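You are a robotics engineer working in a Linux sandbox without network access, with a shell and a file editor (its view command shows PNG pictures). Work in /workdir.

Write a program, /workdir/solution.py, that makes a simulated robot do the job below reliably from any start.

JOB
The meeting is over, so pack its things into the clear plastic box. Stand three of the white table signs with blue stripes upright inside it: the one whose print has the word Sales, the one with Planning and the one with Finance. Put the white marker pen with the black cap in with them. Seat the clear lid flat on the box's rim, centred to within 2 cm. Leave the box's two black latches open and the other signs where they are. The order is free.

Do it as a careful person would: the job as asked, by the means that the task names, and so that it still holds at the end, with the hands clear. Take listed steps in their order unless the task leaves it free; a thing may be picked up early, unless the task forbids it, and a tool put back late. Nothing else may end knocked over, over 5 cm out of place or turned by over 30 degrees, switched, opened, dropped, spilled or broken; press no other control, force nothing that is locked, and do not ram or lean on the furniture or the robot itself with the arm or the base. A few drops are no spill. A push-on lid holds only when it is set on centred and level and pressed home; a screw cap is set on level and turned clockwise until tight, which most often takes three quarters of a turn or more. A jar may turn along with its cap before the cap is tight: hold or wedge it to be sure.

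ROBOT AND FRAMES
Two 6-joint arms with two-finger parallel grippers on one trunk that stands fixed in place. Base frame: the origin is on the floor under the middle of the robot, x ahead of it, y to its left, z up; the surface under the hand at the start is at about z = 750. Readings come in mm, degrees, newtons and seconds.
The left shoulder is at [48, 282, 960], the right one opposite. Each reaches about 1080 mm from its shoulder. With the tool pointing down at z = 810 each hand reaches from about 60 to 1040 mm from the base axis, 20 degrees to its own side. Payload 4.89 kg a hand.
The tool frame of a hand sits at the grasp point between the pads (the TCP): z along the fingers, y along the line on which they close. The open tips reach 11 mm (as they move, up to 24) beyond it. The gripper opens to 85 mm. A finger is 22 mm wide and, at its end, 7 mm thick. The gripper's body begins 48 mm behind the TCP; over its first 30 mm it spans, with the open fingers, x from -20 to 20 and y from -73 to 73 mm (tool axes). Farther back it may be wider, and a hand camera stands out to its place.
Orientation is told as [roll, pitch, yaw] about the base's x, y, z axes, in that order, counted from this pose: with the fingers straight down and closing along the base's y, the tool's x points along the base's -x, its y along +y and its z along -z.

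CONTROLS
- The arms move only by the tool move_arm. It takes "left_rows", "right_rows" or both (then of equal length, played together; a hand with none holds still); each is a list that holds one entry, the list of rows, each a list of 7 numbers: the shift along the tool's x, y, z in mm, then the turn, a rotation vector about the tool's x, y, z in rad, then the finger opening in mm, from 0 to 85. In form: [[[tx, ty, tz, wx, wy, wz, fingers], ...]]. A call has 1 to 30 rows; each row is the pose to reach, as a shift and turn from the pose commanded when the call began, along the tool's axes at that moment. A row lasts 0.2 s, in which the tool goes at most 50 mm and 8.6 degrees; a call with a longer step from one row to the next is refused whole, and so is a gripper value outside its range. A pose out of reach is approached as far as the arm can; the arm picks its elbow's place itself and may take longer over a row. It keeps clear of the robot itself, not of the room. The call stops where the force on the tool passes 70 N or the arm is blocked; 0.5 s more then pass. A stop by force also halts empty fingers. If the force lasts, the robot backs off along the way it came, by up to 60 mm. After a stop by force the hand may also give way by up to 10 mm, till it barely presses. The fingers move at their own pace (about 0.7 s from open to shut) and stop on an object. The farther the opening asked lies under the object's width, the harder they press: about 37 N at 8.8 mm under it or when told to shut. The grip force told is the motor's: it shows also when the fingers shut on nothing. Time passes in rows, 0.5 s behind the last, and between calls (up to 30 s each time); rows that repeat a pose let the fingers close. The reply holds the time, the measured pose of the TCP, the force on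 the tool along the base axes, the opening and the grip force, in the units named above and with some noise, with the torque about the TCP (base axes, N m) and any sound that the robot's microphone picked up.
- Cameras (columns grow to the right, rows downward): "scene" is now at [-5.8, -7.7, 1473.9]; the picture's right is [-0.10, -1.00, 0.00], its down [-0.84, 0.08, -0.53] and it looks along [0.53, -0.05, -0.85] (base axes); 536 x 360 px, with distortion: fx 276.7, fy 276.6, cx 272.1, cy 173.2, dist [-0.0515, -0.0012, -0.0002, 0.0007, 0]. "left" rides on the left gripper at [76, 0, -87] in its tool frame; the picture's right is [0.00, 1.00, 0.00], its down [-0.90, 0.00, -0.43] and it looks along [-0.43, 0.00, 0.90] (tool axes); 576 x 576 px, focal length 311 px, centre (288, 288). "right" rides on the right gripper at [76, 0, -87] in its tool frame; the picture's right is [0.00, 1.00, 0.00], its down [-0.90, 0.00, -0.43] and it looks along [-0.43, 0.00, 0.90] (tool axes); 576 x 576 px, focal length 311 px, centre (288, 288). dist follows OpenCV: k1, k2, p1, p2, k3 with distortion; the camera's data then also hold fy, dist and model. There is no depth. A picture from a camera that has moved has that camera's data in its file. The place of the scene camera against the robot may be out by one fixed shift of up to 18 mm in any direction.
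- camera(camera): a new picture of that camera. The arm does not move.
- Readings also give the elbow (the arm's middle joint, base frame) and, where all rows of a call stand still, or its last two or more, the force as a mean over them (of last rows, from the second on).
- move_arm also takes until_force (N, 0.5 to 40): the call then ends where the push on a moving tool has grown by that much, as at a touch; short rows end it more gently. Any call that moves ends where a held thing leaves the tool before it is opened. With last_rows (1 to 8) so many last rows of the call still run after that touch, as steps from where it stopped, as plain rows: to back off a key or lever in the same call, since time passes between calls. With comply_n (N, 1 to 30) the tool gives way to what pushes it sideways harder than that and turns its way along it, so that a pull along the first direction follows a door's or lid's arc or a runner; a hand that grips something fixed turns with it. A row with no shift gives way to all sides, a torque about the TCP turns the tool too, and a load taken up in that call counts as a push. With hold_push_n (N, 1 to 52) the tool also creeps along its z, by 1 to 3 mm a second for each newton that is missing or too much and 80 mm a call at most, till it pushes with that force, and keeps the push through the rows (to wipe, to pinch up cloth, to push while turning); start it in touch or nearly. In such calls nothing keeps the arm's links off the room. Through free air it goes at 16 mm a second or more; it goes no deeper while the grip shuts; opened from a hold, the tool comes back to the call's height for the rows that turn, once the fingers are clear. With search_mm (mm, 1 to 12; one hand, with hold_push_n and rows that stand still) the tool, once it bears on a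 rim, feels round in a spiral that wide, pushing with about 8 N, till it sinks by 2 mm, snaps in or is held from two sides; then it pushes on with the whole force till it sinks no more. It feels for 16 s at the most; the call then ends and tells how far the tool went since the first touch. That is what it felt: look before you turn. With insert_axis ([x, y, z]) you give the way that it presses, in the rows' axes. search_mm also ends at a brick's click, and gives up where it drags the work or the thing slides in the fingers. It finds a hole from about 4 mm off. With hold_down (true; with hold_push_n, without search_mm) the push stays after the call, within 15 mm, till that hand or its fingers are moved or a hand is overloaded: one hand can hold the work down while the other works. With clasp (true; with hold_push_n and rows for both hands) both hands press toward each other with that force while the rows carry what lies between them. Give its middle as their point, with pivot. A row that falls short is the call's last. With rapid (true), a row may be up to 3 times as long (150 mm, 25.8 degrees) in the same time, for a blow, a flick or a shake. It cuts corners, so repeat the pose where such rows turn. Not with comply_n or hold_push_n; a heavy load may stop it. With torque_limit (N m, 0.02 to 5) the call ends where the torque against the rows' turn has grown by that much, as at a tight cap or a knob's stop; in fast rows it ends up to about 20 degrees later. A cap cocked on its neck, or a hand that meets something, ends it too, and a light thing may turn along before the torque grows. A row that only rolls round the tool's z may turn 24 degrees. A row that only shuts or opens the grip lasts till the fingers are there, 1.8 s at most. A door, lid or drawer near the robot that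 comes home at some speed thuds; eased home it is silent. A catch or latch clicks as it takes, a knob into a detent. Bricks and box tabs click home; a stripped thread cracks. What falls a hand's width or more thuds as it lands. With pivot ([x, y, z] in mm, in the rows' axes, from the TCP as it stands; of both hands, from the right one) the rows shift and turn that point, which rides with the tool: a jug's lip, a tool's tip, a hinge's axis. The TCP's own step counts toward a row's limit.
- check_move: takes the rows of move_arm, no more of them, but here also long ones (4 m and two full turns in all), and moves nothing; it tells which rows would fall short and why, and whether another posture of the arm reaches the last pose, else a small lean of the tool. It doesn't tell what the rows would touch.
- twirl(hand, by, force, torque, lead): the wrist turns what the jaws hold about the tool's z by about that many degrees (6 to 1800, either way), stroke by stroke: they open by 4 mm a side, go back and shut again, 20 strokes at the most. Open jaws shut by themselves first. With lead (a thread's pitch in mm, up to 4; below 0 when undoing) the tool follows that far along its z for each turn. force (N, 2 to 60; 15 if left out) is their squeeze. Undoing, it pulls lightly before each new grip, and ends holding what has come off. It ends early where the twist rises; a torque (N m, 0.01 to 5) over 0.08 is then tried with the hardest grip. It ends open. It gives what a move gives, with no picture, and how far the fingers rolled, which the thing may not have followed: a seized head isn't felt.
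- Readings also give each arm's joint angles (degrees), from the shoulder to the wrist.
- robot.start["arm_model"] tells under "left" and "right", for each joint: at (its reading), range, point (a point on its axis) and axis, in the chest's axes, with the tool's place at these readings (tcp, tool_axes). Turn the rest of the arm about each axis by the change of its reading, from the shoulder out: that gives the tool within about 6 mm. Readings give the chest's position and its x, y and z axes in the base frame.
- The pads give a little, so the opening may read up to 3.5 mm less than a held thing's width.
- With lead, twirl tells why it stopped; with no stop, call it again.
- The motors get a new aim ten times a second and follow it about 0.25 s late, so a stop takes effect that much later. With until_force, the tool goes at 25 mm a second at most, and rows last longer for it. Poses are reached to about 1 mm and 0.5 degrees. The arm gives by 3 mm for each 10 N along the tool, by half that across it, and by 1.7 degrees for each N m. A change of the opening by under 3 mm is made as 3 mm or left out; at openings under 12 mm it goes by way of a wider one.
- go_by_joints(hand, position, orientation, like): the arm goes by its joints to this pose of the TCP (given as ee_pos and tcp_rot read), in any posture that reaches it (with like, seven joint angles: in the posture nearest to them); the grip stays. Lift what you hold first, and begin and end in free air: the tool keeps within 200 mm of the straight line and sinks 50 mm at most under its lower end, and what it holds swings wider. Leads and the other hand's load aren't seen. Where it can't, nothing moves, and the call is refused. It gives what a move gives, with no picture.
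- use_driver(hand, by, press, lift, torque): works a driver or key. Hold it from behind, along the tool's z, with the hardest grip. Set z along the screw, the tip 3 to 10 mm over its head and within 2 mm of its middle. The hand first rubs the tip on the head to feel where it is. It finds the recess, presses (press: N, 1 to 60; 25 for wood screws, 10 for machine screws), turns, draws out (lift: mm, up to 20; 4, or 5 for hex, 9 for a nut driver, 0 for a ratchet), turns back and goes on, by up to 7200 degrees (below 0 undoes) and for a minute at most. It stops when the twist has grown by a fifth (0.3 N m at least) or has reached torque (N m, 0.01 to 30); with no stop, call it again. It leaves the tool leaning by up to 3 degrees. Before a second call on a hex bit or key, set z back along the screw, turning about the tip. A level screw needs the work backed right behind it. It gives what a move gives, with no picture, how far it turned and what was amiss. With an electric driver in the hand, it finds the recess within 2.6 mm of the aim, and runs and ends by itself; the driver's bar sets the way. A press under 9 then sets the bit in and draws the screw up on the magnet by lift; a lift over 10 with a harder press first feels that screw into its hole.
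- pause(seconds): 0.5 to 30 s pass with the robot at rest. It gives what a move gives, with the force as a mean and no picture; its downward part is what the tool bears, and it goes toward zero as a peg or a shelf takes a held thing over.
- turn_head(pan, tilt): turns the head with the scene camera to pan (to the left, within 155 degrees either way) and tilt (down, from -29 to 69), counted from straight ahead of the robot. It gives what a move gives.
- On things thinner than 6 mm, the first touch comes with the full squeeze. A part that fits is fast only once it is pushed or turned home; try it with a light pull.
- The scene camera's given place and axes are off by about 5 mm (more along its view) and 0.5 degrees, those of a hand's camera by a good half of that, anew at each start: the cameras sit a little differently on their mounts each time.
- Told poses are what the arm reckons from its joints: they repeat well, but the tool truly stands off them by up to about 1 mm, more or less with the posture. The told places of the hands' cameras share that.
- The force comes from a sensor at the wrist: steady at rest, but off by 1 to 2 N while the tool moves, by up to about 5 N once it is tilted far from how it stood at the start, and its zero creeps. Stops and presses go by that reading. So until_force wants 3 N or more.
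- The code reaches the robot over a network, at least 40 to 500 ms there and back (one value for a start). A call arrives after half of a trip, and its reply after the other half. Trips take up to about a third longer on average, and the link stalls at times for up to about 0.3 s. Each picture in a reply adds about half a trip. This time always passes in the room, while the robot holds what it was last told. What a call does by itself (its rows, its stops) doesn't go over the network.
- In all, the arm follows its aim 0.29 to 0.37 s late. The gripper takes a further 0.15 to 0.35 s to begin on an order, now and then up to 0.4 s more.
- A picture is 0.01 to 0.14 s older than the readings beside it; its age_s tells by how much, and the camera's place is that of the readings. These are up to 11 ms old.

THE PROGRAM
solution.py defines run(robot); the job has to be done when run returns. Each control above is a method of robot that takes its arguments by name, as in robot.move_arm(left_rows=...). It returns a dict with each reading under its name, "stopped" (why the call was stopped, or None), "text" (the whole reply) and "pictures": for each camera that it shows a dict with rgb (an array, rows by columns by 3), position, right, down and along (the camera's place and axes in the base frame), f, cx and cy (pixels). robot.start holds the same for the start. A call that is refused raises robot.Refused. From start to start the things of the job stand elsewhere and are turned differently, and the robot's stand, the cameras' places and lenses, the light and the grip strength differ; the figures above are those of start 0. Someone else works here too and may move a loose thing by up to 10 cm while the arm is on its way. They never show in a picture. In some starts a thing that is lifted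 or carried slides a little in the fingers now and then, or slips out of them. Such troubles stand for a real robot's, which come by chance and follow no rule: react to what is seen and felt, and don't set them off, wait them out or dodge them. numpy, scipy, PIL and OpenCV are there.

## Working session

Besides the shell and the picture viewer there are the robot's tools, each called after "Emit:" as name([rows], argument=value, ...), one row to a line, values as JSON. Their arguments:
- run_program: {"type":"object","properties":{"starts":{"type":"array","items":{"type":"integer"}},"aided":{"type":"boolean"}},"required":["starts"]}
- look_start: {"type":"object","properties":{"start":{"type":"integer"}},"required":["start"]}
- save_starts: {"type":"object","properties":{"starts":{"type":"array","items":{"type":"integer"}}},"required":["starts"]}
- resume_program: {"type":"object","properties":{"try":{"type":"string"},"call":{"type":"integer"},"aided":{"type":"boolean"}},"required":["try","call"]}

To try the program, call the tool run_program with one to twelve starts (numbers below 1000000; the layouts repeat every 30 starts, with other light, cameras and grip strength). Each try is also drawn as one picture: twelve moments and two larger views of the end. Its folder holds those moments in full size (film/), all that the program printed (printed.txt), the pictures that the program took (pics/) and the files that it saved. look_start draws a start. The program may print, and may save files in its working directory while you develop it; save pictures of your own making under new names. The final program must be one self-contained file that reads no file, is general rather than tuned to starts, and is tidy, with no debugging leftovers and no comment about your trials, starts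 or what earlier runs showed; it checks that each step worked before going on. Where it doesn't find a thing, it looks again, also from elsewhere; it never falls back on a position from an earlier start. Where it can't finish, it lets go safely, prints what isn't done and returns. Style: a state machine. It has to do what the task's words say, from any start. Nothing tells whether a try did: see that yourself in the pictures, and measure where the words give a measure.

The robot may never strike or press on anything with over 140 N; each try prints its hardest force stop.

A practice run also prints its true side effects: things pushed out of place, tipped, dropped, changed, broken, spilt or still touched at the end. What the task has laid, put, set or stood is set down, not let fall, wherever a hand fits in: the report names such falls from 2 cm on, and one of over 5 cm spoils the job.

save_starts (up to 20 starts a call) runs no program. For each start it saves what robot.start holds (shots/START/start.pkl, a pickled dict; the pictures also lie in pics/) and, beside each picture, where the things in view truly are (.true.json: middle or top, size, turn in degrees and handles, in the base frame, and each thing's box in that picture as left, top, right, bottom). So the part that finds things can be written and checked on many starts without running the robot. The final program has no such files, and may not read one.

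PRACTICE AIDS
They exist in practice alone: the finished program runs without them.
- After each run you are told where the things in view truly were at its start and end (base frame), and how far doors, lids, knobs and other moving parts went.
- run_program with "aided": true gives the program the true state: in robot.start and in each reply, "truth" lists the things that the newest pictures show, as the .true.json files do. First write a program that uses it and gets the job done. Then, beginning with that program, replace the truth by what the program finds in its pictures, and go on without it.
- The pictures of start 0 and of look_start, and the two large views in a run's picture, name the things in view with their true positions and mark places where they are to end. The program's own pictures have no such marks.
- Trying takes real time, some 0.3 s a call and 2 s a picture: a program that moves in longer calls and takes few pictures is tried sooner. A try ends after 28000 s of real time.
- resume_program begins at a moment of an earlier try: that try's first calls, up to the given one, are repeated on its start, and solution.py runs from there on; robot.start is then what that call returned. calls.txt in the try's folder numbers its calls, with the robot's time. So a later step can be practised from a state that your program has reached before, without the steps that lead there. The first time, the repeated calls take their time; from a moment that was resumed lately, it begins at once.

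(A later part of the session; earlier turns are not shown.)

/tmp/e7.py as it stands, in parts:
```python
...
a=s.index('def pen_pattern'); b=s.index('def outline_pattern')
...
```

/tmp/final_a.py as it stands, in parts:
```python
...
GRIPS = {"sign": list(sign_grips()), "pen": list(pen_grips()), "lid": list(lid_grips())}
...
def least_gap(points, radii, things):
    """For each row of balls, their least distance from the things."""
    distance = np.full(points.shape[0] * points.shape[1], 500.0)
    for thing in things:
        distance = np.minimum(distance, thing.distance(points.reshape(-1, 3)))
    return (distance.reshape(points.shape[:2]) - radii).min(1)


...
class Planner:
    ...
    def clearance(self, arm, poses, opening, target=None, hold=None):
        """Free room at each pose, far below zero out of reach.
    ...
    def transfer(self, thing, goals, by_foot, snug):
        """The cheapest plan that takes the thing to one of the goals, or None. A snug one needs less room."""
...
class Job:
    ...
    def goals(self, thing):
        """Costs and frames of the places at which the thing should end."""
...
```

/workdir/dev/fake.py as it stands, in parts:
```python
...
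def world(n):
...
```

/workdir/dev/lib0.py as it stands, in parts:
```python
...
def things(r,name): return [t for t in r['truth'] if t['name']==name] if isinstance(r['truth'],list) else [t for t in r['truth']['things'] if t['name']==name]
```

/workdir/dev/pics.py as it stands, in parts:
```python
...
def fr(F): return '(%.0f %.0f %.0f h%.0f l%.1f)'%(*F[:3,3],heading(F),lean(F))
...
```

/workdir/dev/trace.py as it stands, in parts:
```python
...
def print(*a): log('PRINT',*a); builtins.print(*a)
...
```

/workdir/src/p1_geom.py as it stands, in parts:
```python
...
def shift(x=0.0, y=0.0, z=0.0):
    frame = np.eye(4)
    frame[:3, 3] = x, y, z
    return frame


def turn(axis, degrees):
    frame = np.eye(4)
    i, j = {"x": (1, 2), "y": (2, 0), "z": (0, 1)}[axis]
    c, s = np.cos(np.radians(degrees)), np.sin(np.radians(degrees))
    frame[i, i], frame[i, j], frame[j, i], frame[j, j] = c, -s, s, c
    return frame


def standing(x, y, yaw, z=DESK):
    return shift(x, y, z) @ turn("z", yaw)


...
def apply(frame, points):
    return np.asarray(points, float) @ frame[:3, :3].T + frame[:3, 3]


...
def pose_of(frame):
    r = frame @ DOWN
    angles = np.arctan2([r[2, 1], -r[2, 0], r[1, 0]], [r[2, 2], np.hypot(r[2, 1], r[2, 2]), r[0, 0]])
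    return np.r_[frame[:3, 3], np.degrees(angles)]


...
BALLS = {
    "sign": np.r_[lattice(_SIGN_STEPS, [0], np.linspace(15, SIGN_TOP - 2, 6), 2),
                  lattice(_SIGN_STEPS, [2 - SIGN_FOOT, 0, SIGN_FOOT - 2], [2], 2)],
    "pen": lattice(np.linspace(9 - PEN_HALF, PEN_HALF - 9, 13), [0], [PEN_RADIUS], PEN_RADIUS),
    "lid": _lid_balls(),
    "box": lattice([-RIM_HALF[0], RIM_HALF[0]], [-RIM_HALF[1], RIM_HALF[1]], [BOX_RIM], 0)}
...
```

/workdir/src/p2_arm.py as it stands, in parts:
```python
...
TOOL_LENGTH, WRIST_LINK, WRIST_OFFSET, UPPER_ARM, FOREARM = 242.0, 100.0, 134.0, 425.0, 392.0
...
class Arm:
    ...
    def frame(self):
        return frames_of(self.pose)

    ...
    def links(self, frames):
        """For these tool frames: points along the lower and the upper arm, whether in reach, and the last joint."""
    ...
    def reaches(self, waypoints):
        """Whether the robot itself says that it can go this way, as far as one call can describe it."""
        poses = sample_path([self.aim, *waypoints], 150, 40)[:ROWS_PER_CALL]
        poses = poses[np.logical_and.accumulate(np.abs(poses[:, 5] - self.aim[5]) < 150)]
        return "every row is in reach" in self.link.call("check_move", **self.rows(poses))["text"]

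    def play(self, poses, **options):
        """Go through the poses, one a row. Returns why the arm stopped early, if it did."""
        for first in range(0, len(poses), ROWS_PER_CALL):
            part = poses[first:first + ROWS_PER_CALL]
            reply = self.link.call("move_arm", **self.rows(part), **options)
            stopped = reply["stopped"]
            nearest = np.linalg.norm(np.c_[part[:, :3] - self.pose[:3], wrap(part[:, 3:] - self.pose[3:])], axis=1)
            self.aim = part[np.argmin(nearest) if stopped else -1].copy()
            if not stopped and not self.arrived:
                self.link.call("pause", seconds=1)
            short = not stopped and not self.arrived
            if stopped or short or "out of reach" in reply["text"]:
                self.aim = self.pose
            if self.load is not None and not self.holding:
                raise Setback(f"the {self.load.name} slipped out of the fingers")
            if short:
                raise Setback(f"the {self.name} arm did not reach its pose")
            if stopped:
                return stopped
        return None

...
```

```bash
cd /workdir && awk '{printf "%s:%s:%s ", $1,$2,$4}' runs/047_start117/calls.txt | sed 's/move_arm/M/g; s/check_move/c/g; s/camera/CAM/g' | fold -w 4000 | tail -c 3500
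```

```text
c 210:446.3:M 211:446.5:CAM 212:448.2:c 213:452.6:M 214:452.8:CAM 215:455.3:M 216:455.5:c 217:461.9:M 218:463.7:M 219:466.9:M 220:467.1:c 221:472.3:M 222:472.5:c 223:472.7:CAM 224:479.9:M 225:483.5:M 226:485.8:M 227:487.4:M 228:490.2:M 229:490.9:c 230:492.9:M 231:493.0:CAM 232:493.8:c 233:497.0:M 234:497.1:CAM 235:498.3:c 236:500.2:M 237:500.3:CAM 238:501.2:c 239:505.8:M 240:505.9:CAM 241:507.1:c 242:510.9:M 243:514.7:M 244:515.0:c 245:518.1:M 246:518.3:CAM 247:519.6:c 248:522.2:M 249:522.4:CAM 250:523.9:M 251:524.0:c 252:530.0:M 253:533.0:M 254:534.6:M 255:537.8:M 256:538.3:c 257:540.7:M 258:540.9:c 259:547.6:M 260:551.4:M 261:553.7:M 262:555.3:M 263:558.3:M 264:559.0:c 265:561.2:M 266:561.4:CAM 267:562.6:c 268:566.8:M 269:571.0:M 270:571.2:CAM 271:572.7:M 272:572.9:c 273:578.8:M 274:582.0:M 275:583.7:M 276:586.9:M 277:587.4:c 278:588.5:M 279:588.7:c 280:595.6:M 281:599.4:M 282:601.7:M 283:603.3:M 284:606.2:M 285:606.9:c 286:609.2:M 287:609.4:CAM 288:610.7:c 289:613.3:M 290:613.5:CAM 291:615.0:M 292:615.2:c 293:621.2:M 294:624.1:M 295:625.9:M 296:629.1:M 297:629.5:c 298:630.5:M 299:630.7:c 300:637.5:M 301:641.1:M 302:643.4:M 303:645.0:M 304:648.0:M 305:648.8:c 306:651.2:M 307:651.4:CAM 308:652.5:c 309:655.1:M 310:655.3:CAM 311:656.8:M 312:657.0:c 313:663.0:M 314:666.0:M 315:667.7:M 316:671.0:M 317:671.5:c 318:672.5:M 319:672.6:c 320:679.4:M 321:683.0:M 322:685.4:M 323:687.0:M 324:689.9:M 325:690.7:c 326:693.2:M 327:693.4:CAM 328:694.7:c 329:697.3:M 330:697.5:CAM 331:698.9:M 332:699.1:c 333:705.1:M 334:708.1:M 335:709.9:M 336:713.0:M 337
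:713.5:c 338:714.5:M 339:714.9:c 340:721.6:M 341:725.4:M 342:727.6:M 343:729.3:M 344:732.3:M 345:732.9:c 346:735.3:M 347:735.5:CAM 348:736.5:c 349:739.1:M 350:739.2:CAM 351:740.8:M 352:741.0:c 353:747.0:M 354:749.9:M 355:751.7:M 356:754.9:M 357:755.4:c 358:756.4:M 359:756.5:c 360:763.3:M 361:766.9:M 362:769.2:M 363:770.8:M 364:773.9:M 365:774.5:c 366:776.9:M 367:777.1:CAM 368:778.3:c 369:780.9:M 370:781.1:CAM 371:782.6:M 372:782.8:c 373:788.8:M 374:791.7:M 375:793.5:M 376:796.6:M 377:797.1:c 378:798.1:M 379:798.3:c 380:805.1:M 381:808.9:M 382:810.8:M 383:812.4:M 384:815.2:M 385:815.8:c 386:818.4:M 387:818.5:CAM 388:819.7:c 389:822.3:M 390:822.4:CAM 391:823.9:M 392:824.0:c 393:830.0:M 394:833.0:M 395:834.6:M 396:838.0:M 397:838.4:c 398:839.4:M 399:839.6:c 400:846.4:M 401:850.0:M 402:852.3:M 403:853.7:M 404:856.7:M 405:857.4:c 406:859.8:M 407:859.9:CAM 408:861.1:c 409:863.7:M 410:863.9:CAM 411:865.4:M 412:865.5:c 413:871.5:M 414:874.5:M 415:876.0:M 416:879.2:M 417:879.8:c 418:880.8:M 419:881.0:c 420:887.8:M 421:891.5:M 422:893.8:M 423:895.4:M 424:898.4:M 425:899.1:c 426:901.5:M 427:901.7:CAM 428:903.0:c 429:905.5:M 430:905.7:CAM 431:907.3:M 432:907.5:c 433:913.5:M 434:916.3:M 435:918.1:M 436:921.3:M 437:921.8:c 438:922.8:M 439:922.9:c 440:929.7:M 441:933.3:M 442:935.0:M 443:936.6:M 444:939.4:M 445:940.0:c 446:942.4:M 447:942.6:CAM 448:943.8:c 449:946.4:M 450:946.5:CAM 451:948.0:M 452:948.2:c 453:954.2:M 454:957.1:M 455:958.9:M 456:961.0:M 457:963.2:pause 458:963.4:c 459:965.5:M 460:966.1:c 461:969.1:M 462:969.3:CAM 463:969.9:c 464:973.7:M 465:973.9:CAM 466:974.5:c 467:976.9:M 468:977.0:CAM 469:977.6:c 470:982.6:M 471:982.8:CAM 472:990.8:c 473:993.8:M 474:994.0:CAM 475:995.6:c 476:998.2:M 477:998.4:CAM 478:999.8:M 479:1000.0:c 480:1006.0:M 481:1009.0:M 482:1010.6:M 483:1013.8:M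 484:1014.3:c 485:1015.3:M 486:1015.5:c 487:1022.2:M 488:1025.8:M 489:1028.2:M 490:1029.8:M 491:1032.8:M 492:1033.0:c 493:1037.0:M 
```

```bash
cd /workdir && cat src/p2_arm.py
```

```text
# ---------------------------------------------------------------- arms

TOOL_LENGTH, WRIST_LINK, WRIST_OFFSET, UPPER_ARM, FOREARM = 242.0, 100.0, 134.0, 425.0, 392.0
UPPER_OFFSET, LINK_RADIUS, WRIST_LIMIT = 138.0, 56.0, 168.0
OPEN = 85.0
ROWS_PER_CALL = 30
DRIFT_GAIN = np.array([0.8, 0.8, 0.8, 0.3, 0.3, 0.3])


class Setback(Exception):
    """A step did not go as it should."""


def tip_reach(opening):
    """How far the fingertips stand beyond the grasp point."""
    return float(np.sqrt(57.15 ** 2 - (opening / 2 - 4.9) ** 2) - 32.7)


def finger_balls(opening):
    half, tip = opening / 2, tip_reach(opening)
    return np.r_[lattice([-7, 0, 7], [-half - 4, half + 4], tip - np.array([4, 12, 20, 28, 36]), 4),
                 lattice([-5, 5], [-half - 8, half + 8], tip - np.array([20, 30]), 6)]


def hand_balls(opening, camera):
    """Balls that fill the gripper behind its pads, in the tool frame."""
    half, tip = opening / 2, tip_reach(opening)
    joint = np.array([half + 18, tip - 46])
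    knuckle = np.array([np.interp(opening, [0, 30, 85], [53, 58, 64]),
                        np.interp(opening, [0, 30, 85], [-57, -62, -80])])
    links = np.r_[np.linspace(joint, knuckle, 6), np.linspace(knuckle, [30, -88], 4)[1:]]
    ring = [(27 * np.cos(a), 27 * np.sin(a), -108, 12) for a in np.arange(12) * np.pi / 6]
    return np.r_[[(x, side * y, z, 9) for y, z in links for x in (-9, 9) for side in (-1, 1)],
                 lattice([0], [-22, 0, 22], [-67, -88], 20), ring,
                 lattice([0], [0], np.arange(-135, -230, -22), 41),
                 lattice([-41], [0], [-90, -105], 21),
                 [(*(camera + [8, 0, -10]), 22), (55, 0, -110, 11)]]


def camera_frame(picture):
    frame = np.eye(4)
    frame[:3] = np.c_[picture["right"], picture["down"], picture["along"], picture["position"]]
    return frame


class Link:
    """The robot, with its newest readings."""

    def __init__(self, robot):
        self.robot = robot
        self.last = dict(robot.start)

    def call(self, control, **arguments):
        try:
            reply = getattr(self.robot, control)(**arguments)
        except self.robot.Refused as refusal:
            raise Setback(f"{control} was refused: {refusal}") from refusal
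        self.last.update(reply)
        return reply


class Arm:
    """One arm: what it reads, where its links lie at a pose, and its moves."""

    def __init__(self, link, name):
        self.link, self.name = link, name
        self.side = 1 if name == "left" else -1
        start = link.last
        self.base = np.array(start["arm_model"][name]["point"][0]) + start["chest position"]
        self.park = np.array([400.0, self.side * 560, 1150, 0, 0, 0])
        self.opening = OPEN
        self.aim = self.park
        self.aim = self.pose
        self.mount = inverse(self.frame) @ camera_frame(start["pictures"][name])
        self.lens_steps, self.lens_error = np.zeros(6), np.eye(4)
        self.load, self.load_width = None, 0.0

    @property
    def pose(self):
        pose = np.r_[self.link.last[self.name + "_ee_pos"], self.link.last[self.name + "_tcp_rot"]]
        pose[5] = self.aim[5] + wrap(pose[5] - self.aim[5])
        return pose

    @property
    def frame(self):
        return frames_of(self.pose)

    @property
    def width(self):
        return float(self.link.last[self.name + "_gripper_width"])

    @property
    def arrived(self):
        error = self.pose - self.aim
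        return np.linalg.norm(error[:3]) < 15 and np.linalg.norm(error[3:]) < 5

    @property
    def holding(self):
        return self.load is not None and self.width > 0.4 * self.load_width

    def links(self, frames):
        """For these tool frames: points along the lower and the upper arm, whether in reach, and the last joint."""
        axis = frames[:, :3, 2]
        wrist = frames[:, :3, 3] - TOOL_LENGTH * axis
        out = wrist - self.base
        radius = np.maximum(np.hypot(out[:, 0], out[:, 1]), WRIST_OFFSET + 1)
        swing = np.arctan2(out[:, 1], out[:, 0]) + self.side * np.arcsin(WRIST_OFFSET / radius)
        ahead = np.c_[np.cos(swing), np.sin(swing), np.zeros(len(swing))]
        across = np.c_[-ahead[:, 1], ahead[:, 0], ahead[:, 2]]
        link = np.cross(axis, across)
        bend = np.linalg.norm(link, axis=1)
        link /= np.maximum(bend, 1e-6)[:, None]
        knee = wrist - WRIST_LINK * link
        far, high = ((knee - self.base) * ahead).sum(1), knee[:, 2] - self.base[2]
        span = np.hypot(far, high)
        slope = np.arctan2(high, far) + np.arccos(np.clip(
            (UPPER_ARM ** 2 + span ** 2 - FOREARM ** 2) / (2 * UPPER_ARM * span), -1, 1))
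        elbow = self.base + UPPER_ARM * (np.cos(slope)[:, None] * ahead + np.sin(slope)[:, None] * [0, 0, 1])
        end = knee + self.side * WRIST_OFFSET * across
        tool_x = frames[:, :3, 0]
        twist = np.degrees(np.arctan2((np.cross(link, tool_x) * axis).sum(1), -(link * tool_x).sum(1)))
        reached = ((span < UPPER_ARM + FOREARM - 12) & (span > 150) & (far > 60) & (bend > 0.55)
                   & (np.abs(twist) < WRIST_LIMIT))
        lower = [wrist, wrist - 25 * axis, (wrist + knee) / 2, knee, knee - 25 * link, (knee + end) / 2, end]
        lower += [end + (elbow - end) * part for part in np.linspace(0.14, 1, 7)]
        shoulder = self.base - self.side * UPPER_OFFSET * across
        upper = [(shoulder + self.base) / 2] + [shoulder + (elbow - self.base) * part for part in np.linspace(0, 1, 8)]
        return np.stack(lower, 1), np.stack(upper, 1), reached, twist

    def parked_body(self):
        """Points that fill the parked hand and arm, each to about the radius of a link."""
        frame = frames_of(self.park)
        lower, upper, _, _ = self.links(frame[None])
        return np.r_[apply(frame, [(0, 0, z) for z in (-25, -70, -130, -190)] + [(55, 0, -95)]), lower[0], upper[0]]

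    def unwound(self, poses, start=None):
        """The same poses, their yaws counted so that the way there keeps the last joint in its range."""
        both = np.vstack([self.aim if start is None else start, poses])
        bearings = np.degrees(np.arctan2(both[:, 1] - self.base[1], both[:, 0] - self.base[0]))
        twists = self.links(frames_of(both))[3]
        yaws = both[0, 5] + wrap(bearings - bearings[0]) + twists - twists[0]
        both[:, 5] = yaws + wrap(both[:, 5] - yaws)
        return both[1:].reshape(np.shape(poses))

    def rows(self, poses):
        steps = inverse(frames_of(self.aim)) @ frames_of(poses)
        rows = np.c_[steps[:, :3, 3], Rotation.from_matrix(steps[:, :3, :3]).as_rotvec(),
                     np.full(len(poses), self.opening)]
        return {self.name + "_rows": [rows.tolist()]}

    def reaches(self, waypoints):
        """Whether the robot itself says that it can go this way, as far as one call can describe it."""
        poses = sample_path([self.aim, *waypoints], 150, 40)[:ROWS_PER_CALL]
        poses = poses[np.logical_and.accumulate(np.abs(poses[:, 5] - self.aim[5]) < 150)]
        return "every row is in reach" in self.link.call("check_move", **self.rows(poses))["text"]

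    def play(self, poses, **options):
        """Go through the poses, one a row. Returns why the arm stopped early, if it did."""
        for first in range(0, len(poses), ROWS_PER_CALL):
            part = poses[first:first + ROWS_PER_CALL]
            reply = self.link.call("move_arm", **self.rows(part), **options)
            stopped = reply["stopped"]
            nearest = np.linalg.norm(np.c_[part[:, :3] - self.pose[:3], wrap(part[:, 3:] - self.pose[3:])], axis=1)
            self.aim = part[np.argmin(nearest) if stopped else -1].copy()
            if not stopped and not self.arrived:
                self.link.call("pause", seconds=1)
            short = not stopped and not self.arrived
            if stopped or short or "out of reach" in reply["text"]:
                self.aim = self.pose
            if self.load is not None and not self.holding:
                raise Setback(f"the {self.load.name} slipped out of the fingers")
            if short:
                raise Setback(f"the {self.name} arm did not reach its pose")
            if stopped:
                return stopped
        return None

    def follow(self, waypoints, step=42.0, turn_step=6.5):
        """Travel along the waypoints, easing in and out in each call. The readings keep the aim from drifting."""
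        poses = sample_path([self.aim, *waypoints], step / 4, turn_step / 4)
        for part in np.array_split(poses, 1 + len(poses) // (3 * ROWS_PER_CALL)):
            picks, index = [], -1
            while index < len(part) - 1:
                index += min(4, len(picks) + 1, (len(part) - index) // 2)
                picks.append(index)
            stopped = self.play(part[picks])
            if stopped:
                raise Setback(f"the {self.name} arm stopped on its way: {stopped}")
            self.aim = self.aim + DRIFT_GAIN * (self.pose - self.aim)

    def feel(self, goal, force=4.0, step=4.0):
        """Creep toward the goal; True if something was touched before it."""
        return bool(self.play(sample_path([self.aim, goal], step, 1.0), until_force=force))

    def grip(self, opening):
        self.opening = opening
        self.play(np.array([self.aim, self.aim]))

    def picture(self):
        return self.link.call("camera", camera=self.name)["pictures"][self.name]
```

```bash
cd /workdir && cat dev/pics.py | head -40; ls runs/*_start27 runs/*_start57 runs/*_start87 -d; for d in runs/*_start87 runs/*_start57; do echo $d; grep -i "PLAN lid" $d/log.txt; done; ls /tmp/*.py | head -80
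```

```text
import sys,glob,json,pickle,re,os,numpy as np,cv2
sys.path.insert(0,'/workdir/dev')
from data import code
G=code('p1_geom','p2_arm','p4_view','p5_read','p3_plan','p6_job'); globals().update({k:v for k,v in G.items() if not k.startswith('__')})
class FA:
    def __init__(s,name,mount,steps,error): s.name=name; s.mount=mount; s.lens_error=error; s.width=85.; s.lens_steps=steps
def folder(r): return '/workdir/runs/'+r if os.path.isdir('/workdir/runs/'+r) else sorted(glob.glob('/workdir/runs/%s*'%r))[-1]
def arms_of(r): return {k:FA(k,*v) for k,v in pickle.load(open(folder(r)+'/lens.pkl','rb')).items()}
def files(r): return [f for f in sorted(glob.glob(folder(r)+'/pics/*.png')) if not os.path.basename(f).startswith('000')]
def pic(f):
    j=json.load(open(f[:-3]+'json')); j['rgb']=cv2.imread(f)[...,::-1].copy(); return j
def view(f,arms,width=85):
    a=arms['left' if 'left' in os.path.basename(f) else 'right']; a.width=width; p=pic(f); v=View(p,a); v.rgb=p['rgb']; v.file=os.path.basename(f); return v
def fr(F): return '(%.0f %.0f %.0f h%.0f l%.1f)'%(*F[:3,3],heading(F),lean(F))
def draw(v,things,out=None,scale=1):
    im=cv2.resize(v.rgb[...,::-1],None,fx=scale,fy=scale).copy()
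    for t in things:
        for cue,p in PATTERNS[t.kind]:
            p=p[p[:,3]>0]
            c,r=v.pixels(apply(inverse(v.frame)@t.frame,p[:,:3]))
            for x,y in zip(c,r): cv2.circle(im,(int((x+.5)*scale),int((y+.5)*scale)),1,(0,255,0),-1)
    if out: cv2.imwrite(out,im)
    return im
np.set_printoptions(precision=2,suppress=True,linewidth=200)
def at_call(r,n):
    """picture file taken at call n"""
    calls=[l.split() for l in open(folder(r)+'/calls.txt') if l[0].isdigit()]
    cams=[int(c[0]) for c in calls if c[-1]=='camera']
    return files(r)[cams.index(n)]
runs/027_start27
runs/038_start57
runs/045_start87
runs/045_start87
#181-181 t415 cpu0.2 PLAN lid ('right', [436.0, -85.0, 777.0, -16.0, -0.0, 8.0], '', 'box', '(649 250 881 h77 l0.0)', 2) ->APPROACH
runs/038_start57
#179-179 t370 cpu0.2 PLAN lid ('right', [437.0, -84.0, 777.0, -16.0, -0.0, 8.0], '', 'box', '(648 250 881 h77 l0.0)', 2) ->APPROACH
/tmp/b1.py
/tmp/b2.py
/tmp/c1.py
/tmp/c2.py
/tmp/c3.py
/tmp/d1.py
/tmp/dbg.py
/tmp/dr.py
/tmp/e.py
/tmp/e1.py
/tmp/e2.py
/tmp/e3.py
/tmp/e4.py
/tmp/e5.py
/tmp/e6.py
/tmp/e7.py
/tmp/e8.py
/tmp/exp.py
/tmp/f1.py
/tmp/f2.py
/tmp/f3.py
/tmp/f4.py
/tmp/f5.py
/tmp/f6.py
/tmp/final_a.py
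/tmp/k1.py
/tmp/k2.py
/tmp/k3.py
/tmp/l1.py
/tmp/m1.py
/tmp/m2.py
/tmp/mem1.py
/tmp/pendata.py
/tmp/r1.py
/tmp/s1.py
/tmp/slips.py
/tmp/sol_keep.py
/tmp/t1.py
/tmp/t10.py
/tmp/t11.py
/tmp/t12.py
/tmp/t13.py
/tmp/t2.py
/tmp/t20.py
/tmp/t21.py
/tmp/t22.py
/tmp/t23.py
/tmp/t24.py
/tmp/t25.py
/tmp/t3.py
/tmp/t4.py
/tmp/t5.py
/tmp/t6.py
/tmp/t7.py
/tmp/t7b.py
/tmp/t8.py
/tmp/t9.py
/tmp/ws.py
```

```bash
cd /workdir && cat > /tmp/g1.py <<'E'
from fake import *
j=world(117)
print([a.base for a in j.arms])
for dx,dy,dyaw in [(0,0,0),(3,0,0),(0,3,0),(3,3,0),(6,6,0),(10,10,0),(0,0,-1),(0,0,-2),(0,0,2)]:
    j.box.frame=standing(649+dx,250+dy,77+dyaw)
    for s in j.wanted_signs+[j.pen]: s.lost=True
    j.into_box=True
    out=[]
    for lid in [(457,-225,8),(537,-233,0)]:
        j.lid.frame=standing(*lid)
        for snug in (False,True):
            p=j.planner.transfer(j.lid,j.goals(j.lid),False,snug)
            out.append(p and (p.arm.name,p.grasp.round().tolist(),p.setting.round().tolist()))
            if p: break
    print(dx,dy,dyaw,out)
E
./py /tmp/g1.py; ls shots/27; cat runs/047_start117/pics/000_left.json | head -30
```

```text
[array([ 59.9, 420. , 960. ]), array([  59.9, -420. ,  960. ])]
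0 0 0 [None, None, None, None]
3 0 0 [None, None, None, None]
0 3 0 [None, None, None, None]
3 3 0 [None, None, None, None]
6 6 0 [None, None, None, None]
10 10 0 [None, None, None, None]
0 0 -1 [None, None, None, None]
0 0 -2 [None, None, None, None]
0 0 2 [('right', [437.0, -84.0, 777.0, -16.0, -0.0, 8.0], [509.0, 277.0, 908.0, -16.0, -0.0, 79.0]), ('right', [537.0, -91.0, 777.0, -16.0, -0.0, 0.0], [509.0, 277.0, 908.0, -16.0, -0.0, 79.0])]
pics
start.pkl
{"position": [496.1, 343.6, 1212.7], "right": [-0.002, 1.0, -0.0001], "down": [0.9033, 0.0019, 0.4291], "along": [0.4291, 0.0008, -0.9033], "f": 311.2, "cx": 288.0, "cy": 288.0, "age_s": 0.016}
```

```bash
cd /workdir && cat > /tmp/g2.py <<'E'
from fake import *
j=world(117)
j.box.frame=standing(649,250,77)
for s in j.wanted_signs+[j.pen]: s.lost=True
print([(t.name,fr(t.frame)) for t in j.things if not t.lost])
P=j.planner
goal=j.goals(j.lid)[0][1]
def span(arm,frames):
    axis = frames[:, :3, 2]
    wrist = frames[:, :3, 3] - TOOL_LENGTH * axis
    out = wrist - arm.base
    radius = np.maximum(np.hypot(out[:, 0], out[:, 1]), WRIST_OFFSET + 1)
    swing = np.arctan2(out[:, 1], out[:, 0]) + arm.side * np.arcsin(WRIST_OFFSET / radius)
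    ahead = np.c_[np.cos(swing), np.sin(swing), np.zeros(len(swing))]
    across = np.c_[-ahead[:, 1], ahead[:, 0], ahead[:, 2]]
    link = np.cross(axis, across); link/=np.linalg.norm(link,axis=1)[:,None]
    knee = wrist - WRIST_LINK * link
    far, high = ((knee - arm.base) * ahead).sum(1), knee[:, 2] - arm.base[2]
    return np.hypot(far,high)
for arm in j.arms:
  for k,g in enumerate(GRIPS['lid']):
    if k%5 not in (0,3,4): continue
    F=j.lid.frame@g.reach
    r=P.clearance(arm,pose_of(F),42,j.lid)[0]
    s='%s k%d pick %s span %.0f tw %.0f room %.0f'%(arm.name,k,pose_of(F).round().tolist(),span(arm,F[None])[0],arm.links(F[None])[3][0],r)
    if r>0:
      for flip in (0,180):
        T=shift(z=45)@goal@turn('z',flip)@g.hold
        s+=' | set %s span %.0f tw %.0f room %.0f'%(pose_of(T)[[0,1,5]].round().tolist(),span(arm,T[None])[0],arm.links(T[None])[3][0],P.clearance(arm,pose_of(T),38,j.lid,g.hold)[0])
    print(s)
E
./py /tmp/g2.py
```

```text
[('box', '(649 250 750 h77 l0.0)'), ('lid', '(457 -225 750 h8 l0.0)'), ('screen', '(839 72 750 h90 l0.0)'), ('', '(0 0 750 h0 l0.0)'), ('', '(855 -435 750 h90 l0.0)'), ('other sign', '(650 700 750 h-76 l0.0)')]
left k0 pick [437.0, -84.0, 777.0, -16.0, -0.0, 8.0] span 459 tw 46 room 19 | set [510.0, 282.0, 77.0] span 348 tw 76 room 5 | set [788.0, 218.0, -103.0] span 758 tw -97 room -26
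left k3 pick [378.0, -93.0, 777.0, -16.0, -0.0, 8.0] span 429 tw 50 room 19 | set [497.0, 224.0, 77.0] span 356 tw 84 room 5 | set [801.0, 276.0, -103.0] span 758 tw -101 room -39
left k4 pick [497.0, -76.0, 777.0, -16.0, -0.0, 8.0] span 494 tw 42 room 19 | set [524.0, 340.0, 77.0] span 348 tw 68 room 5 | set [774.0, 160.0, -103.0] span 763 tw -93 room -19
left k5 pick [437.0, -84.0, 777.0, 16.0, -0.0, -172.0] span 459 tw -134 room 19 | set [510.0, 282.0, -103.0] span 348 tw -104 room 5 | set [788.0, 218.0, 77.0] span 758 tw 83 room -26
left k8 pick [378.0, -93.0, 777.0, 16.0, -0.0, -172.0] span 429 tw -130 room 19 | set [497.0, 224.0, -103.0] span 356 tw -96 room 5 | set [801.0, 276.0, 77.0] span 758 tw 79 room -39
left k9 pick [497.0, -76.0, 777.0, 16.0, -0.0, -172.0] span 494 tw -138 room 19 | set [524.0, 340.0, -103.0] span 348 tw -112 room 5 | set [774.0, 160.0, 77.0] span 763 tw 87 room -19
left k10 pick [272.0, -251.0, 777.0, -16.0, -0.0, 98.0] span 585 tw 164 room -61
left k13 pick [280.0, -310.0, 777.0, -16.0, -0.0, 98.0] span 645 tw 165 room -72
left k14 pick [263.0, -192.0, 777.0, -16.0, -0.0, 98.0] span 524 tw 163 room -20
left k15 pick [272.0, -251.0, 777.0, 16.0, -0.0, -82.0] span 585 tw -16 room -61
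left k18 pick [280.0, -310.0, 777.0, 16.0, -0.0, -82.0] span 645 tw -15 room -72
left k19 pick [263.0, -192.0, 777.0, 16.0, -0.0, -82.0] span 524 tw -17 room -20
left k20 pick [477.0, -366.0, 777.0, -16.0, -0.0, -172.0] span 849 tw -116 room -1000
left k23 pick [536.0, -357.0, 777.0, -16.0, -0.0, -172.0] span 870 tw -119 room -1000
left k24 pick [417.0, -374.0, 777.0, -16.0, -0.0, -172.0] span 832 tw -113 room -1000
left k25 pick [477.0, -366.0, 777.0, 16.0, -0.0, 8.0] span 849 tw 64 room -1000
left k28 pick [536.0, -357.0, 777.0, 16.0, -0.0, 8.0] span 870 tw 61 room -1000
left k29 pick [417.0, -374.0, 777.0, 16.0, -0.0, 8.0] span 832 tw 67 room -1000
left k30 pick [642.0, -199.0, 777.0, -16.0, -0.0, -82.0] span 785 tw -49 room 19 | set [691.0, 432.0, -13.0] span 589 tw -33 room 5 | set [607.0, 68.0, 167.0] span 609 tw -166 room 5
left k33 pick [634.0, -140.0, 777.0, -16.0, -0.0, -82.0] span 739 tw -52 room 19 | set [633.0, 446.0, -13.0] span 538 tw -36 room 5 | set [665.0, 54.0, 167.0] span 661 tw -167 room 5
left k34 pick [651.0, -258.0, 777.0, -16.0, -0.0, -82.0] span 833 tw -46 room -1000
left k35 pick [642.0, -199.0, 777.0, 16.0, -0.0, 98.0] span 785 tw 131 room 19 | set [691.0, 432.0, 167.0] span 589 tw 147 room 5 | set [607.0, 68.0, -13.0] span 609 tw 14 room 5
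left k38 pick [634.0, -140.0, 777.0, 16.0, -0.0, 98.0] span 739 tw 128 room 19 | set [633.0, 446.0, 167.0] span 538 tw 144 room 5 | set [665.0, 54.0, -13.0] span 661 tw 13 room 5
left k39 pick [651.0, -258.0, 777.0, 16.0, -0.0, 98.0] span 833 tw 134 room -1000
right k0 pick [437.0, -84.0, 777.0, -16.0, -0.0, 8.0] span 433 tw -26 room 19 | set [510.0, 282.0, 77.0] span 736 tw 26 room 5 | set [788.0, 218.0, -103.0] span 934 tw -132 room -1000
right k3 pick [378.0, -93.0, 777.0, -16.0, -0.0, 8.0] span 388 tw -29 room 19 | set [497.0, 224.0, 77.0] span 680 tw 28 room 5 | set [801.0, 276.0, -103.0] span 980 tw -135 room -1000
right k4 pick [497.0, -76.0, 777.0, -16.0, -0.0, 8.0] span 482 tw -24 room 19 | set [524.0, 340.0, 77.0] span 792 tw 24 room 5 | set [774.0, 160.0, -103.0] span 890 tw -130 room -1000
right k5 pick [437.0, -84.0, 777.0, 16.0, -0.0, -172.0] span 433 tw 154 room 19 | set [510.0, 282.0, -103.0] span 736 tw -154 room 5 | set [788.0, 218.0, 77.0] span 934 tw 48 room -1000
right k8 pick [378.0, -93.0, 777.0, 16.0, -0.0, -172.0] span 388 tw 151 room 19 | set [497.0, 224.0, -103.0] span 680 tw -152 room 5 | set [801.0, 276.0, 77.0] span 980 tw 45 room -1000
right k9 pick [497.0, -76.0, 777.0, 16.0, -0.0, -172.0] span 482 tw 156 room 19 | set [524.0, 340.0, -103.0] span 792 tw -156 room 5 | set [774.0, 160.0, 77.0] span 890 tw 50 room -1000
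right k10 pick [272.0, -251.0, 777.0, -16.0, -0.0, 98.0] span 77 tw 89 room -1000
right k13 pick [280.0, -310.0, 777.0, -16.0, -0.0, 98.0] span 38 tw 111 room -1000
right k14 pick [263.0, -192.0, 777.0, -16.0, -0.0, 98.0] span 127 tw 72 room -1000
right k15 pick [272.0, -251.0, 777.0, 16.0, -0.0, -82.0] span 77 tw -91 room -1000
right k18 pick [280.0, -310.0, 777.0, 16.0, -0.0, -82.0] span 38 tw -69 room -1000
right k19 pick [263.0, -192.0, 777.0, 16.0, -0.0, -82.0] span 127 tw -108 room -1000
right k20 pick [477.0, -366.0, 777.0, -16.0, -0.0, -172.0] span 312 tw -151 room 19 | set [788.0, 218.0, -103.0] span 934 tw -132 room -1000 | set [510.0, 282.0, 77.0] span 736 tw 26 room 5
right k23 pick [536.0, -357.0, 777.0, -16.0, -0.0, -172.0] span 373 tw -155 room 19 | set [801.0, 276.0, -103.0] span 980 tw -135 room -1000 | set [497.0, 224.0, 77.0] span 680 tw 28 room 5
right k24 pick [417.0, -374.0, 777.0, -16.0, -0.0, -172.0] span 252 tw -146 room 19 | set [774.0, 160.0, -103.0] span 890 tw -130 room -1000 | set [524.0, 340.0, 77.0] span 792 tw 24 room 5
right k25 pick [477.0, -366.0, 777.0, 16.0, -0.0, 8.0] span 312 tw 29 room 19 | set [788.0, 218.0, 77.0] span 934 tw 48 room -1000 | set [510.0, 282.0, -103.0] span 736 tw -154 room 5
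right k28 pick [536.0, -357.0, 777.0, 16.0, -0.0, 8.0] span 373 tw 25 room 19 | set [801.0, 276.0, 77.0] span 980 tw 45 room -1000 | set [497.0, 224.0, -103.0] span 680 tw -152 room 5
right k29 pick [417.0, -374.0, 777.0, 16.0, -0.0, 8.0] span 252 tw 34 room 19 | set [774.0, 160.0, 77.0] span 890 tw 50 room -1000 | set [524.0, 340.0, -103.0] span 792 tw -156 room 5
right k30 pick [642.0, -199.0, 777.0, -16.0, -0.0, -82.0] span 584 tw -90 room 19 | set [691.0, 432.0, -13.0] span 1047 tw -62 room -1000 | set [607.0, 68.0, 167.0] span 605 tw 139 room 5
right k33 pick [634.0, -140.0, 777.0, -16.0, -0.0, -82.0] span 599 tw -95 room 19 | set [633.0, 446.0, -13.0] span 1027 tw -65 room -1000 | set [665.0, 54.0, 167.0] span 642 tw 142 room 5
right k34 pick [651.0, -258.0, 777.0, -16.0, -0.0, -82.0] span 574 tw -85 room 19 | set [750.0, 419.0, -13.0] span 1071 tw -59 room -1000 | set [548.0, 81.0, 167.0] span 570 tw 135 room 5
right k35 pick [642.0, -199.0, 777.0, 16.0, -0.0, 98.0] span 584 tw 90 room 19 | set [691.0, 432.0, 167.0] span 1047 tw 118 room -1000 | set [607.0, 68.0, -13.0] span 605 tw -41 room 5
right k38 pick [634.0, -140.0, 777.0, 16.0, -0.0, 98.0] span 599 tw 85 room 19 | set [633.0, 446.0, 167.0] span 1027 tw 115 room -1000 | set [665.0, 54.0, -13.0] span 642 tw -38 room 5
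right k39 pick [651.0, -258.0, 777.0, 16.0, -0.0, 98.0] span 574 tw 95 room 19 | set [750.0, 419.0, 167.0] span 1071 tw 121 room -1000 | set [548.0, 81.0, -13.0] span 570 tw -45 room 5
```

```bash
cd /workdir && sed -n 1,294p src/p1_geom.py
```

```text
"""Pack three named table signs and a marker pen into the clear box and seat its lid.

The job is a state machine (class Job). SURVEY finds the things with the hands' cameras.
CHOOSE picks the next one; INSPECT confirms its place and reads it, SEARCH looks for it
if it is gone. PLAN, APPROACH, TAKE, CARRY and SET_DOWN move it, and it counts as done
once INSPECT has seen it in its place. Any step that fails leads to RECOVER.

Lengths are in mm and angles in degrees, in the robot's base frame. A pose is
[x, y, z, roll, pitch, yaw] of a hand; a frame is a 4 x 4 matrix.
"""
import contextlib
import copy
import enum
import functools
import itertools
from dataclasses import dataclass, field

import cv2
import numpy as np
from scipy import fft, ndimage, optimize, spatial
from scipy.spatial.transform import Rotation

# ---------------------------------------------------------------- sizes of the things

DESK = 750.0

SIGN_HALF, SIGN_FOOT, SIGN_TOP = 100.0, 25.0, 107.0
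PEN_HALF, PEN_RADIUS = 67.0, 9.5
BOX_FLOOR, BOX_RIM = 4.0, 140.0
FLOOR_HALF, MOUTH_HALF, RIM_HALF = (154.0, 109.0), (175.0, 130.0), (194.0, 149.0)
LID_HALF, LID_TOP, LID_PANEL = (197.0, 152.0), 16.0, 6.0
RIDGE_WIDTH = 29.0
LID_SEAT = 131.0
SIGN_LYING = 103.0

# The desk's fittings, in the frame of its pink screen: x along the screen, y toward the robot.
SCREEN_LOW, SCREEN_TOP = 147.0, 328.0
SHELF_PLACE, SHELF_RADIUS, SHELF_TOP = (-507.0, -16.0), 100.0, 155.0
DESK_LOW, DESK_HIGH = (-760.0, 0.0), (700.0, 585.0)

# ---------------------------------------------------------------- frames and solids

DOWN = np.diag([-1.0, 1.0, -1.0, 1.0])


def shift(x=0.0, y=0.0, z=0.0):
    frame = np.eye(4)
    frame[:3, 3] = x, y, z
    return frame


def turn(axis, degrees):
    frame = np.eye(4)
    i, j = {"x": (1, 2), "y": (2, 0), "z": (0, 1)}[axis]
    c, s = np.cos(np.radians(degrees)), np.sin(np.radians(degrees))
    frame[i, i], frame[i, j], frame[j, i], frame[j, j] = c, -s, s, c
    return frame


def standing(x, y, yaw, z=DESK):
    return shift(x, y, z) @ turn("z", yaw)


def tipped(degrees):
    """A sign tipped over the edge of its foot that it then leans toward."""
    edge = -np.sign(degrees) * SIGN_FOOT
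    return shift(y=edge) @ turn("x", degrees) @ shift(y=-edge)


def inverse(frame):
    return np.linalg.inv(frame)


def apply(frame, points):
    return np.asarray(points, float) @ frame[:3, :3].T + frame[:3, 3]


def heading(frame):
    return float(np.degrees(np.arctan2(frame[1, 0], frame[0, 0])))


def lean(frame):
    return float(np.degrees(np.arccos(np.clip(frame[2, 2], -1, 1))))


def wrap(angle, period=360.0):
    return (angle + period / 2) % period - period / 2


def apart(a, b):
    """Level distance between the origins of two frames."""
    return float(np.linalg.norm(a[:2, 3] - b[:2, 3]))


def frames_of(poses):
    poses = np.asarray(poses, float)
    flat = poses.reshape(-1, 6)
    frames = np.tile(np.eye(4), (len(flat), 1, 1))
    frames[:, :3, :3] = Rotation.from_euler("xyz", flat[:, 3:], degrees=True).as_matrix()
    frames[:, :3, 3] = flat[:, :3]
    return (frames @ DOWN).reshape(poses.shape[:-1] + (4, 4))


def pose_of(frame):
    r = frame @ DOWN
    angles = np.arctan2([r[2, 1], -r[2, 0], r[1, 0]], [r[2, 2], np.hypot(r[2, 1], r[2, 2]), r[0, 0]])
    return np.r_[frame[:3, 3], np.degrees(angles)]


def moved(pose, x=0.0, y=0.0, z=0.0):
    return pose + [x, y, z, 0, 0, 0]


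def at_height(pose, z):
    return moved(pose, z=z - pose[2])


def backed(pose, distance):
    """The pose drawn back along its fingers."""
    return moved(pose, *(-distance * frames_of(pose)[:3, 2]))


def sample_path(poses, step, turn_step):
    """Poses along straight legs, the first given one left out."""
    out = []
    for a, b in zip(poses[:-1], poses[1:]):
        count = max(np.linalg.norm(b[:3] - a[:3]) / step, np.linalg.norm(b[3:] - a[3:]) / turn_step, 1)
        out.append(np.linspace(a, b, int(np.ceil(count)) + 1)[1:])
    return np.concatenate(out)


def about(waypoints, pivot):
    """The way from the first waypoint on, bent so that this point of the tool's frame goes straight."""
    waypoints = np.array(waypoints)
    waypoints[:, :3] += frames_of(waypoints)[:, :3, :3] @ pivot
    poses = sample_path(waypoints, np.inf, 15)
    poses[:, :3] -= frames_of(poses)[:, :3, :3] @ pivot
    return list(poses)


def outline_distance(x, y, half_x, half_y, corner):
    """Signed distance from a rectangle with round corners."""
    dx, dy = np.abs(x) - half_x + corner, np.abs(y) - half_y + corner
    return np.hypot(np.maximum(dx, 0), np.maximum(dy, 0)) + np.minimum(np.maximum(dx, dy), 0) - corner


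def extrude(level, z, low, high):
    """Signed distance from a prism, given that from its cross-section."""
    upright = np.maximum(low - z, z - high)
    return np.hypot(np.maximum(level, 0), np.maximum(upright, 0)) + np.minimum(np.maximum(level, upright), 0)


def block(p, half_x, half_y, low, high, corner=0.0):
    return extrude(outline_distance(p[:, 0], p[:, 1], half_x, half_y, corner), p[:, 2], low, high)


def sign_solid(p):
    return np.minimum(block(p, SIGN_HALF, 2.5, 0, SIGN_TOP), block(p, SIGN_HALF, SIGN_FOOT, 0, 4))


def pen_solid(p):
    return block(p, PEN_HALF, PEN_RADIUS + 1, 0, 2 * PEN_RADIUS + 2)


def lid_solid(p):
    edge = outline_distance(p[:, 0], p[:, 1], *LID_HALF, 35)
    ridge = np.abs(edge + RIDGE_WIDTH / 2) - RIDGE_WIDTH / 2
    return np.minimum(extrude(edge, p[:, 2], 0, LID_PANEL), extrude(ridge, p[:, 2], 0, LID_TOP))


def box_solid(p):
    x, y, z = p.T
    flare = (MOUTH_HALF[0] - FLOOR_HALF[0]) * np.clip(z / 110, 0, 1)
    wall = outline_distance(x, y, FLOOR_HALF[0] + flare, FLOOR_HALF[1] + flare, 12 + flare)
    mouth = outline_distance(x, y, *MOUTH_HALF, 30)
    rim = outline_distance(x, y, *RIM_HALF, 35)
    latch = outline_distance(np.abs(x) - 204, y, 18, 62, 4)
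    lugs = outline_distance(np.abs(x) - 195, y, 12, 70, 2)
    return np.minimum.reduce([
        extrude(np.abs(wall - 2) - 2, z, 0, BOX_RIM),
        extrude(np.maximum(rim, -mouth), z, BOX_RIM - 14, BOX_RIM),
        extrude(latch, z, 88, 128),
        extrude(lugs, z, 115, BOX_RIM + 5)])


def screen_solid(p):
    return np.minimum.reduce([
        block(p + [0, 13, 0], 410, 13, SCREEN_LOW - 12, SCREEN_TOP + 4),
        block(p + [80, 11, 0], 530, 21, SCREEN_LOW - 48, SCREEN_LOW - 6),
        block(p + [-428, 11, 0], 22, 21, 0, SCREEN_LOW),
        block(p + [575, 11, 0], 22, 21, 0, SCREEN_LOW)])


def shelf_solid(p):
    """The disc with the small things on it, and the tall canister at its back."""
    disc = np.hypot(p[:, 0], p[:, 1]) - SHELF_RADIUS
    canister = np.hypot(p[:, 0] + 7, p[:, 1] + 50) - 48
    return np.minimum(extrude(disc, p[:, 2], SHELF_TOP - 18, SHELF_TOP + 28),
                      extrude(canister, p[:, 2], SHELF_TOP, SHELF_TOP + 135))


def stand_solid(p):
    """The robot's own platform and the post of its head."""
    return np.minimum(block(p, 150, 600, -100, 50), block(p, 50, 50, 0, 800, 50))


def lattice(xs, ys, zs, radius):
    return np.array([(x, y, z, radius) for x in xs for y in ys for z in zs], float)


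def round_rectangle(half_x, half_y, corner, spacing):
    """Points along a rectangle with round corners, and their outward normals."""
    points, normals = [], []
    for k in range(4):
        long, short = (half_x, half_y) if k % 2 else (half_y, half_x)
        count = int(round(2 * (long - corner) / spacing))
        side = (np.arange(count) + 0.5) / count * 2 * (long - corner) - (long - corner)
        count = max(1, int(round(corner * np.pi / 2 / spacing)))
        angle = (np.arange(count) + 0.5) / count * np.pi / 2
        arc = np.c_[np.cos(angle), np.sin(angle)]
        quarter = turn("z", 90 * k)[:2, :2].T
        points += [np.c_[np.full(len(side), short), side] @ quarter,
                   (arc * corner + [short - corner, long - corner]) @ quarter]
        normals += [np.tile([1.0, 0.0], (len(side), 1)) @ quarter, arc @ quarter]
    return np.concatenate(points), np.concatenate(normals)


def _lid_balls():
    edge = round_rectangle(LID_HALF[0] - 8, LID_HALF[1] - 8, 28, 12)[0]
    return np.r_[np.c_[edge, np.full((len(edge), 2), 8.0)],
                 lattice(np.linspace(-160, 160, 11), np.linspace(-115, 115, 9), [8], 6)]


SOLIDS = {"sign": sign_solid, "pen": pen_solid, "lid": lid_solid, "box": box_solid,
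          "screen": screen_solid, "shelf": shelf_solid, "stand": stand_solid}
EXTENTS = {"sign": 150, "pen": 75, "lid": 250, "box": 290, "screen": 700, "shelf": 320, "stand": 810}
HEIGHTS = {"sign": SIGN_TOP, "pen": 2 * PEN_RADIUS, "lid": LID_TOP, "box": BOX_RIM,
           "screen": SCREEN_LOW + SCREEN_TOP, "shelf": SHELF_TOP, "hand": 0}
_SIGN_STEPS = np.linspace(2 - SIGN_HALF, SIGN_HALF - 2, 15)
BALLS = {
    "sign": np.r_[lattice(_SIGN_STEPS, [0], np.linspace(15, SIGN_TOP - 2, 6), 2),
                  lattice(_SIGN_STEPS, [2 - SIGN_FOOT, 0, SIGN_FOOT - 2], [2], 2)],
    "pen": lattice(np.linspace(9 - PEN_HALF, PEN_HALF - 9, 13), [0], [PEN_RADIUS], PEN_RADIUS),
    "lid": _lid_balls(),
    "box": lattice([-RIM_HALF[0], RIM_HALF[0]], [-RIM_HALF[1], RIM_HALF[1]], [BOX_RIM], 0)}


@dataclass(eq=False)
class Thing:
    """Something on the desk. Its frame lies under its middle, with x along its length."""
    kind: str
    frame: np.ndarray
    name: str = ""
    lost: bool = False       # it has to be searched for
    doubted: bool = False    # a close look has to confirm its frame before anything else is done
    placed: bool = False     # it was set down by a hand, not dropped
    rechecked: bool = False  # an approach was already broken off to look at it again
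    tries: int = 0
    searches: int = 0
    vanished_at: tuple = None                     # x and y of the place round which it is searched for
    mistakes: list = field(default_factory=list)  # where it was supposed to be, but was not
    eyes: list = field(default_factory=list)      # places from which it was looked for in vain
    views: list = field(default_factory=list)     # pictures of it since it last moved
    misses: list = field(default_factory=list)    # grasp poses that did not work

    @property
    def place(self):
        return self.frame[:3, 3]

    @property
    def middle(self):
        return apply(self.frame, [0, 0, HEIGHTS[self.kind] / 2])

    @property
    def face(self):
        """The normal of the side by which it is recognised."""
        return self.frame[:3, 1 if self.kind == "sign" else 2]

    @property
    def lowest(self):
        return float((self.points()[:, 2] - BALLS[self.kind][:, 3]).min())

    def forget_looks(self):
        self.vanished_at, self.eyes, self.views = None, [], []

    def points(self):
        return apply(self.frame, BALLS[self.kind][:, :3])

    def distance(self, points):
        local = apply(inverse(self.frame), points)
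        distance = np.linalg.norm(local, axis=1) - EXTENTS[self.kind]
        near = distance < 100
        distance[near] = SOLIDS[self.kind](local[near])
        return distance
```

```bash
cd /workdir && cat > /tmp/g3.py <<'E'
from fake import *
for n in range(30):
    j=world(n)
    goal=j.goals(j.lid)[0][1]
    L=BALLS['lid']
    out=[]
    for z in (0,30,45):
        pts=apply(shift(z=z)@goal,L[:,:3])[None]
        out.append([round(float(least_gap(pts,L[:,3],[t])[0]),1) for t in (j.screen,j.things[5])])
    print(n,fr(j.box.frame),fr(j.screen.frame),out)
E
./py /tmp/g3.py
```

```text
0 (665 264 750 h-93 l0.0) (889 72 750 h90 l0.0) [[54.0, 210.8], [60.1, 219.3], [64.0, 224.1]]
1 (607 217 750 h78 l0.0) (839 22 750 h90 l0.0) [[39.1, 209.2], [46.8, 217.7], [49.1, 222.6]]
2 (609 238 750 h-89 l0.0) (889 22 750 h90 l0.0) [[115.3, 252.2], [118.5, 260.2], [122.6, 264.6]]
3 (594 249 750 h-87 l0.0) (789 72 750 h90 l0.0) [[25.0, 199.1], [35.0, 207.8], [35.0, 212.7]]
4 (537 161 750 h109 l0.0) (789 -28 750 h90 l0.0) [[44.2, 245.4], [51.2, 253.4], [54.2, 258.0]]
5 (519 171 750 h-89 l0.0) (789 22 750 h90 l0.0) [[105.3, 187.7], [108.7, 196.6], [113.2, 201.6]]
6 (628 130 750 h-96 l0.0) (839 -28 750 h90 l0.0) [[32.9, 173.3], [41.6, 182.4], [42.9, 187.6]]
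7 (619 121 750 h-89 l0.0) (889 -28 750 h90 l0.0) [[105.3, 187.7], [108.7, 196.6], [113.2, 201.6]]
8 (647 196 750 h113 l0.0) (889 22 750 h90 l0.0) [[26.8, 228.3], [36.7, 236.6], [36.8, 241.2]]
9 (608 160 750 h107 l0.0) (839 -28 750 h90 l0.0) [[27.1, 237.2], [36.9, 245.3], [37.1, 249.9]]
10 (569 221 750 h-89 l0.0) (839 72 750 h90 l0.0) [[105.3, 187.7], [108.7, 196.6], [113.2, 201.6]]
11 (519 221 750 h-89 l0.0) (789 72 750 h90 l0.0) [[105.3, 187.7], [108.7, 196.6], [113.2, 201.6]]
12 (619 121 750 h-89 l0.0) (889 -28 750 h90 l0.0) [[105.3, 187.7], [108.7, 196.6], [113.2, 201.6]]
13 (569 121 750 h-89 l0.0) (839 -28 750 h90 l0.0) [[105.3, 187.7], [108.7, 196.6], [113.2, 201.6]]
14 (569 121 750 h-89 l0.0) (839 -28 750 h90 l0.0) [[105.3, 187.7], [108.7, 196.6], [113.2, 201.6]]
15 (562 183 750 h-96 l0.0) (839 22 750 h90 l0.0) [[98.9, 195.5], [102.5, 204.3], [107.2, 209.2]]
16 (614 192 750 h-96 l0.0) (839 22 750 h90 l0.0) [[46.9, 188.0], [53.6, 196.9], [56.9, 201.9]]
17 (569 221 750 h-89 l0.0) (839 72 750 h90 l0.0) [[105.3, 187.7], [108.7, 196.6], [113.2, 201.6]]
18 (619 121 750 h-89 l0.0) (889 -28 750 h90 l0.0) [[105.3, 187.7], [108.7, 196.6], [113.2, 201.6]]
19 (477 105 750 h87 l0.0) (789 -28 750 h90 l0.0) [[142.0, 185.4], [144.6, 194.3], [148.1, 199.3]]
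20 (553 90 750 h2 l0.0) (839 -28 750 h90 l0.0) [[75.3, 195.4], [79.9, 204.2], [85.3, 209.1]]
21 (549 214 750 h-91 l0.0) (839 22 750 h90 l0.0) [[125.3, 231.6], [128.2, 239.8], [132.1, 244.4]]
22 (652 120 750 h-99 l0.0) (839 22 750 h90 l0.0) [[1.3, 109.8], [11.3, 120.2], [11.3, 126.1]]
23 (694 263 750 h87 l0.0) (889 72 750 h90 l0.0) [[25.0, 203.7], [35.0, 212.3], [35.0, 217.2]]
24 (619 221 750 h-89 l0.0) (889 72 750 h90 l0.0) [[105.3, 187.7], [108.7, 196.6], [113.2, 201.6]]
25 (569 121 750 h-89 l0.0) (839 -28 750 h90 l0.0) [[105.3, 187.7], [108.7, 196.6], [113.2, 201.6]]
26 (533 225 750 h-102 l0.0) (789 72 750 h90 l0.0) [[63.1, 178.9], [68.4, 188.0], [73.1, 193.1]]
27 (648 250 750 h78 l0.0) (839 72 750 h90 l0.0) [[-1.9, 182.7], [8.1, 191.7], [8.1, 196.8]]
28 (561 164 750 h-91 l0.0) (839 -28 750 h90 l0.0) [[113.3, 227.7], [116.5, 235.9], [120.7, 240.6]]
29 (619 171 750 h-89 l0.0) (889 22 750 h90 l0.0) [[105.3, 187.7], [108.7, 196.6], [113.2, 201.6]]
```

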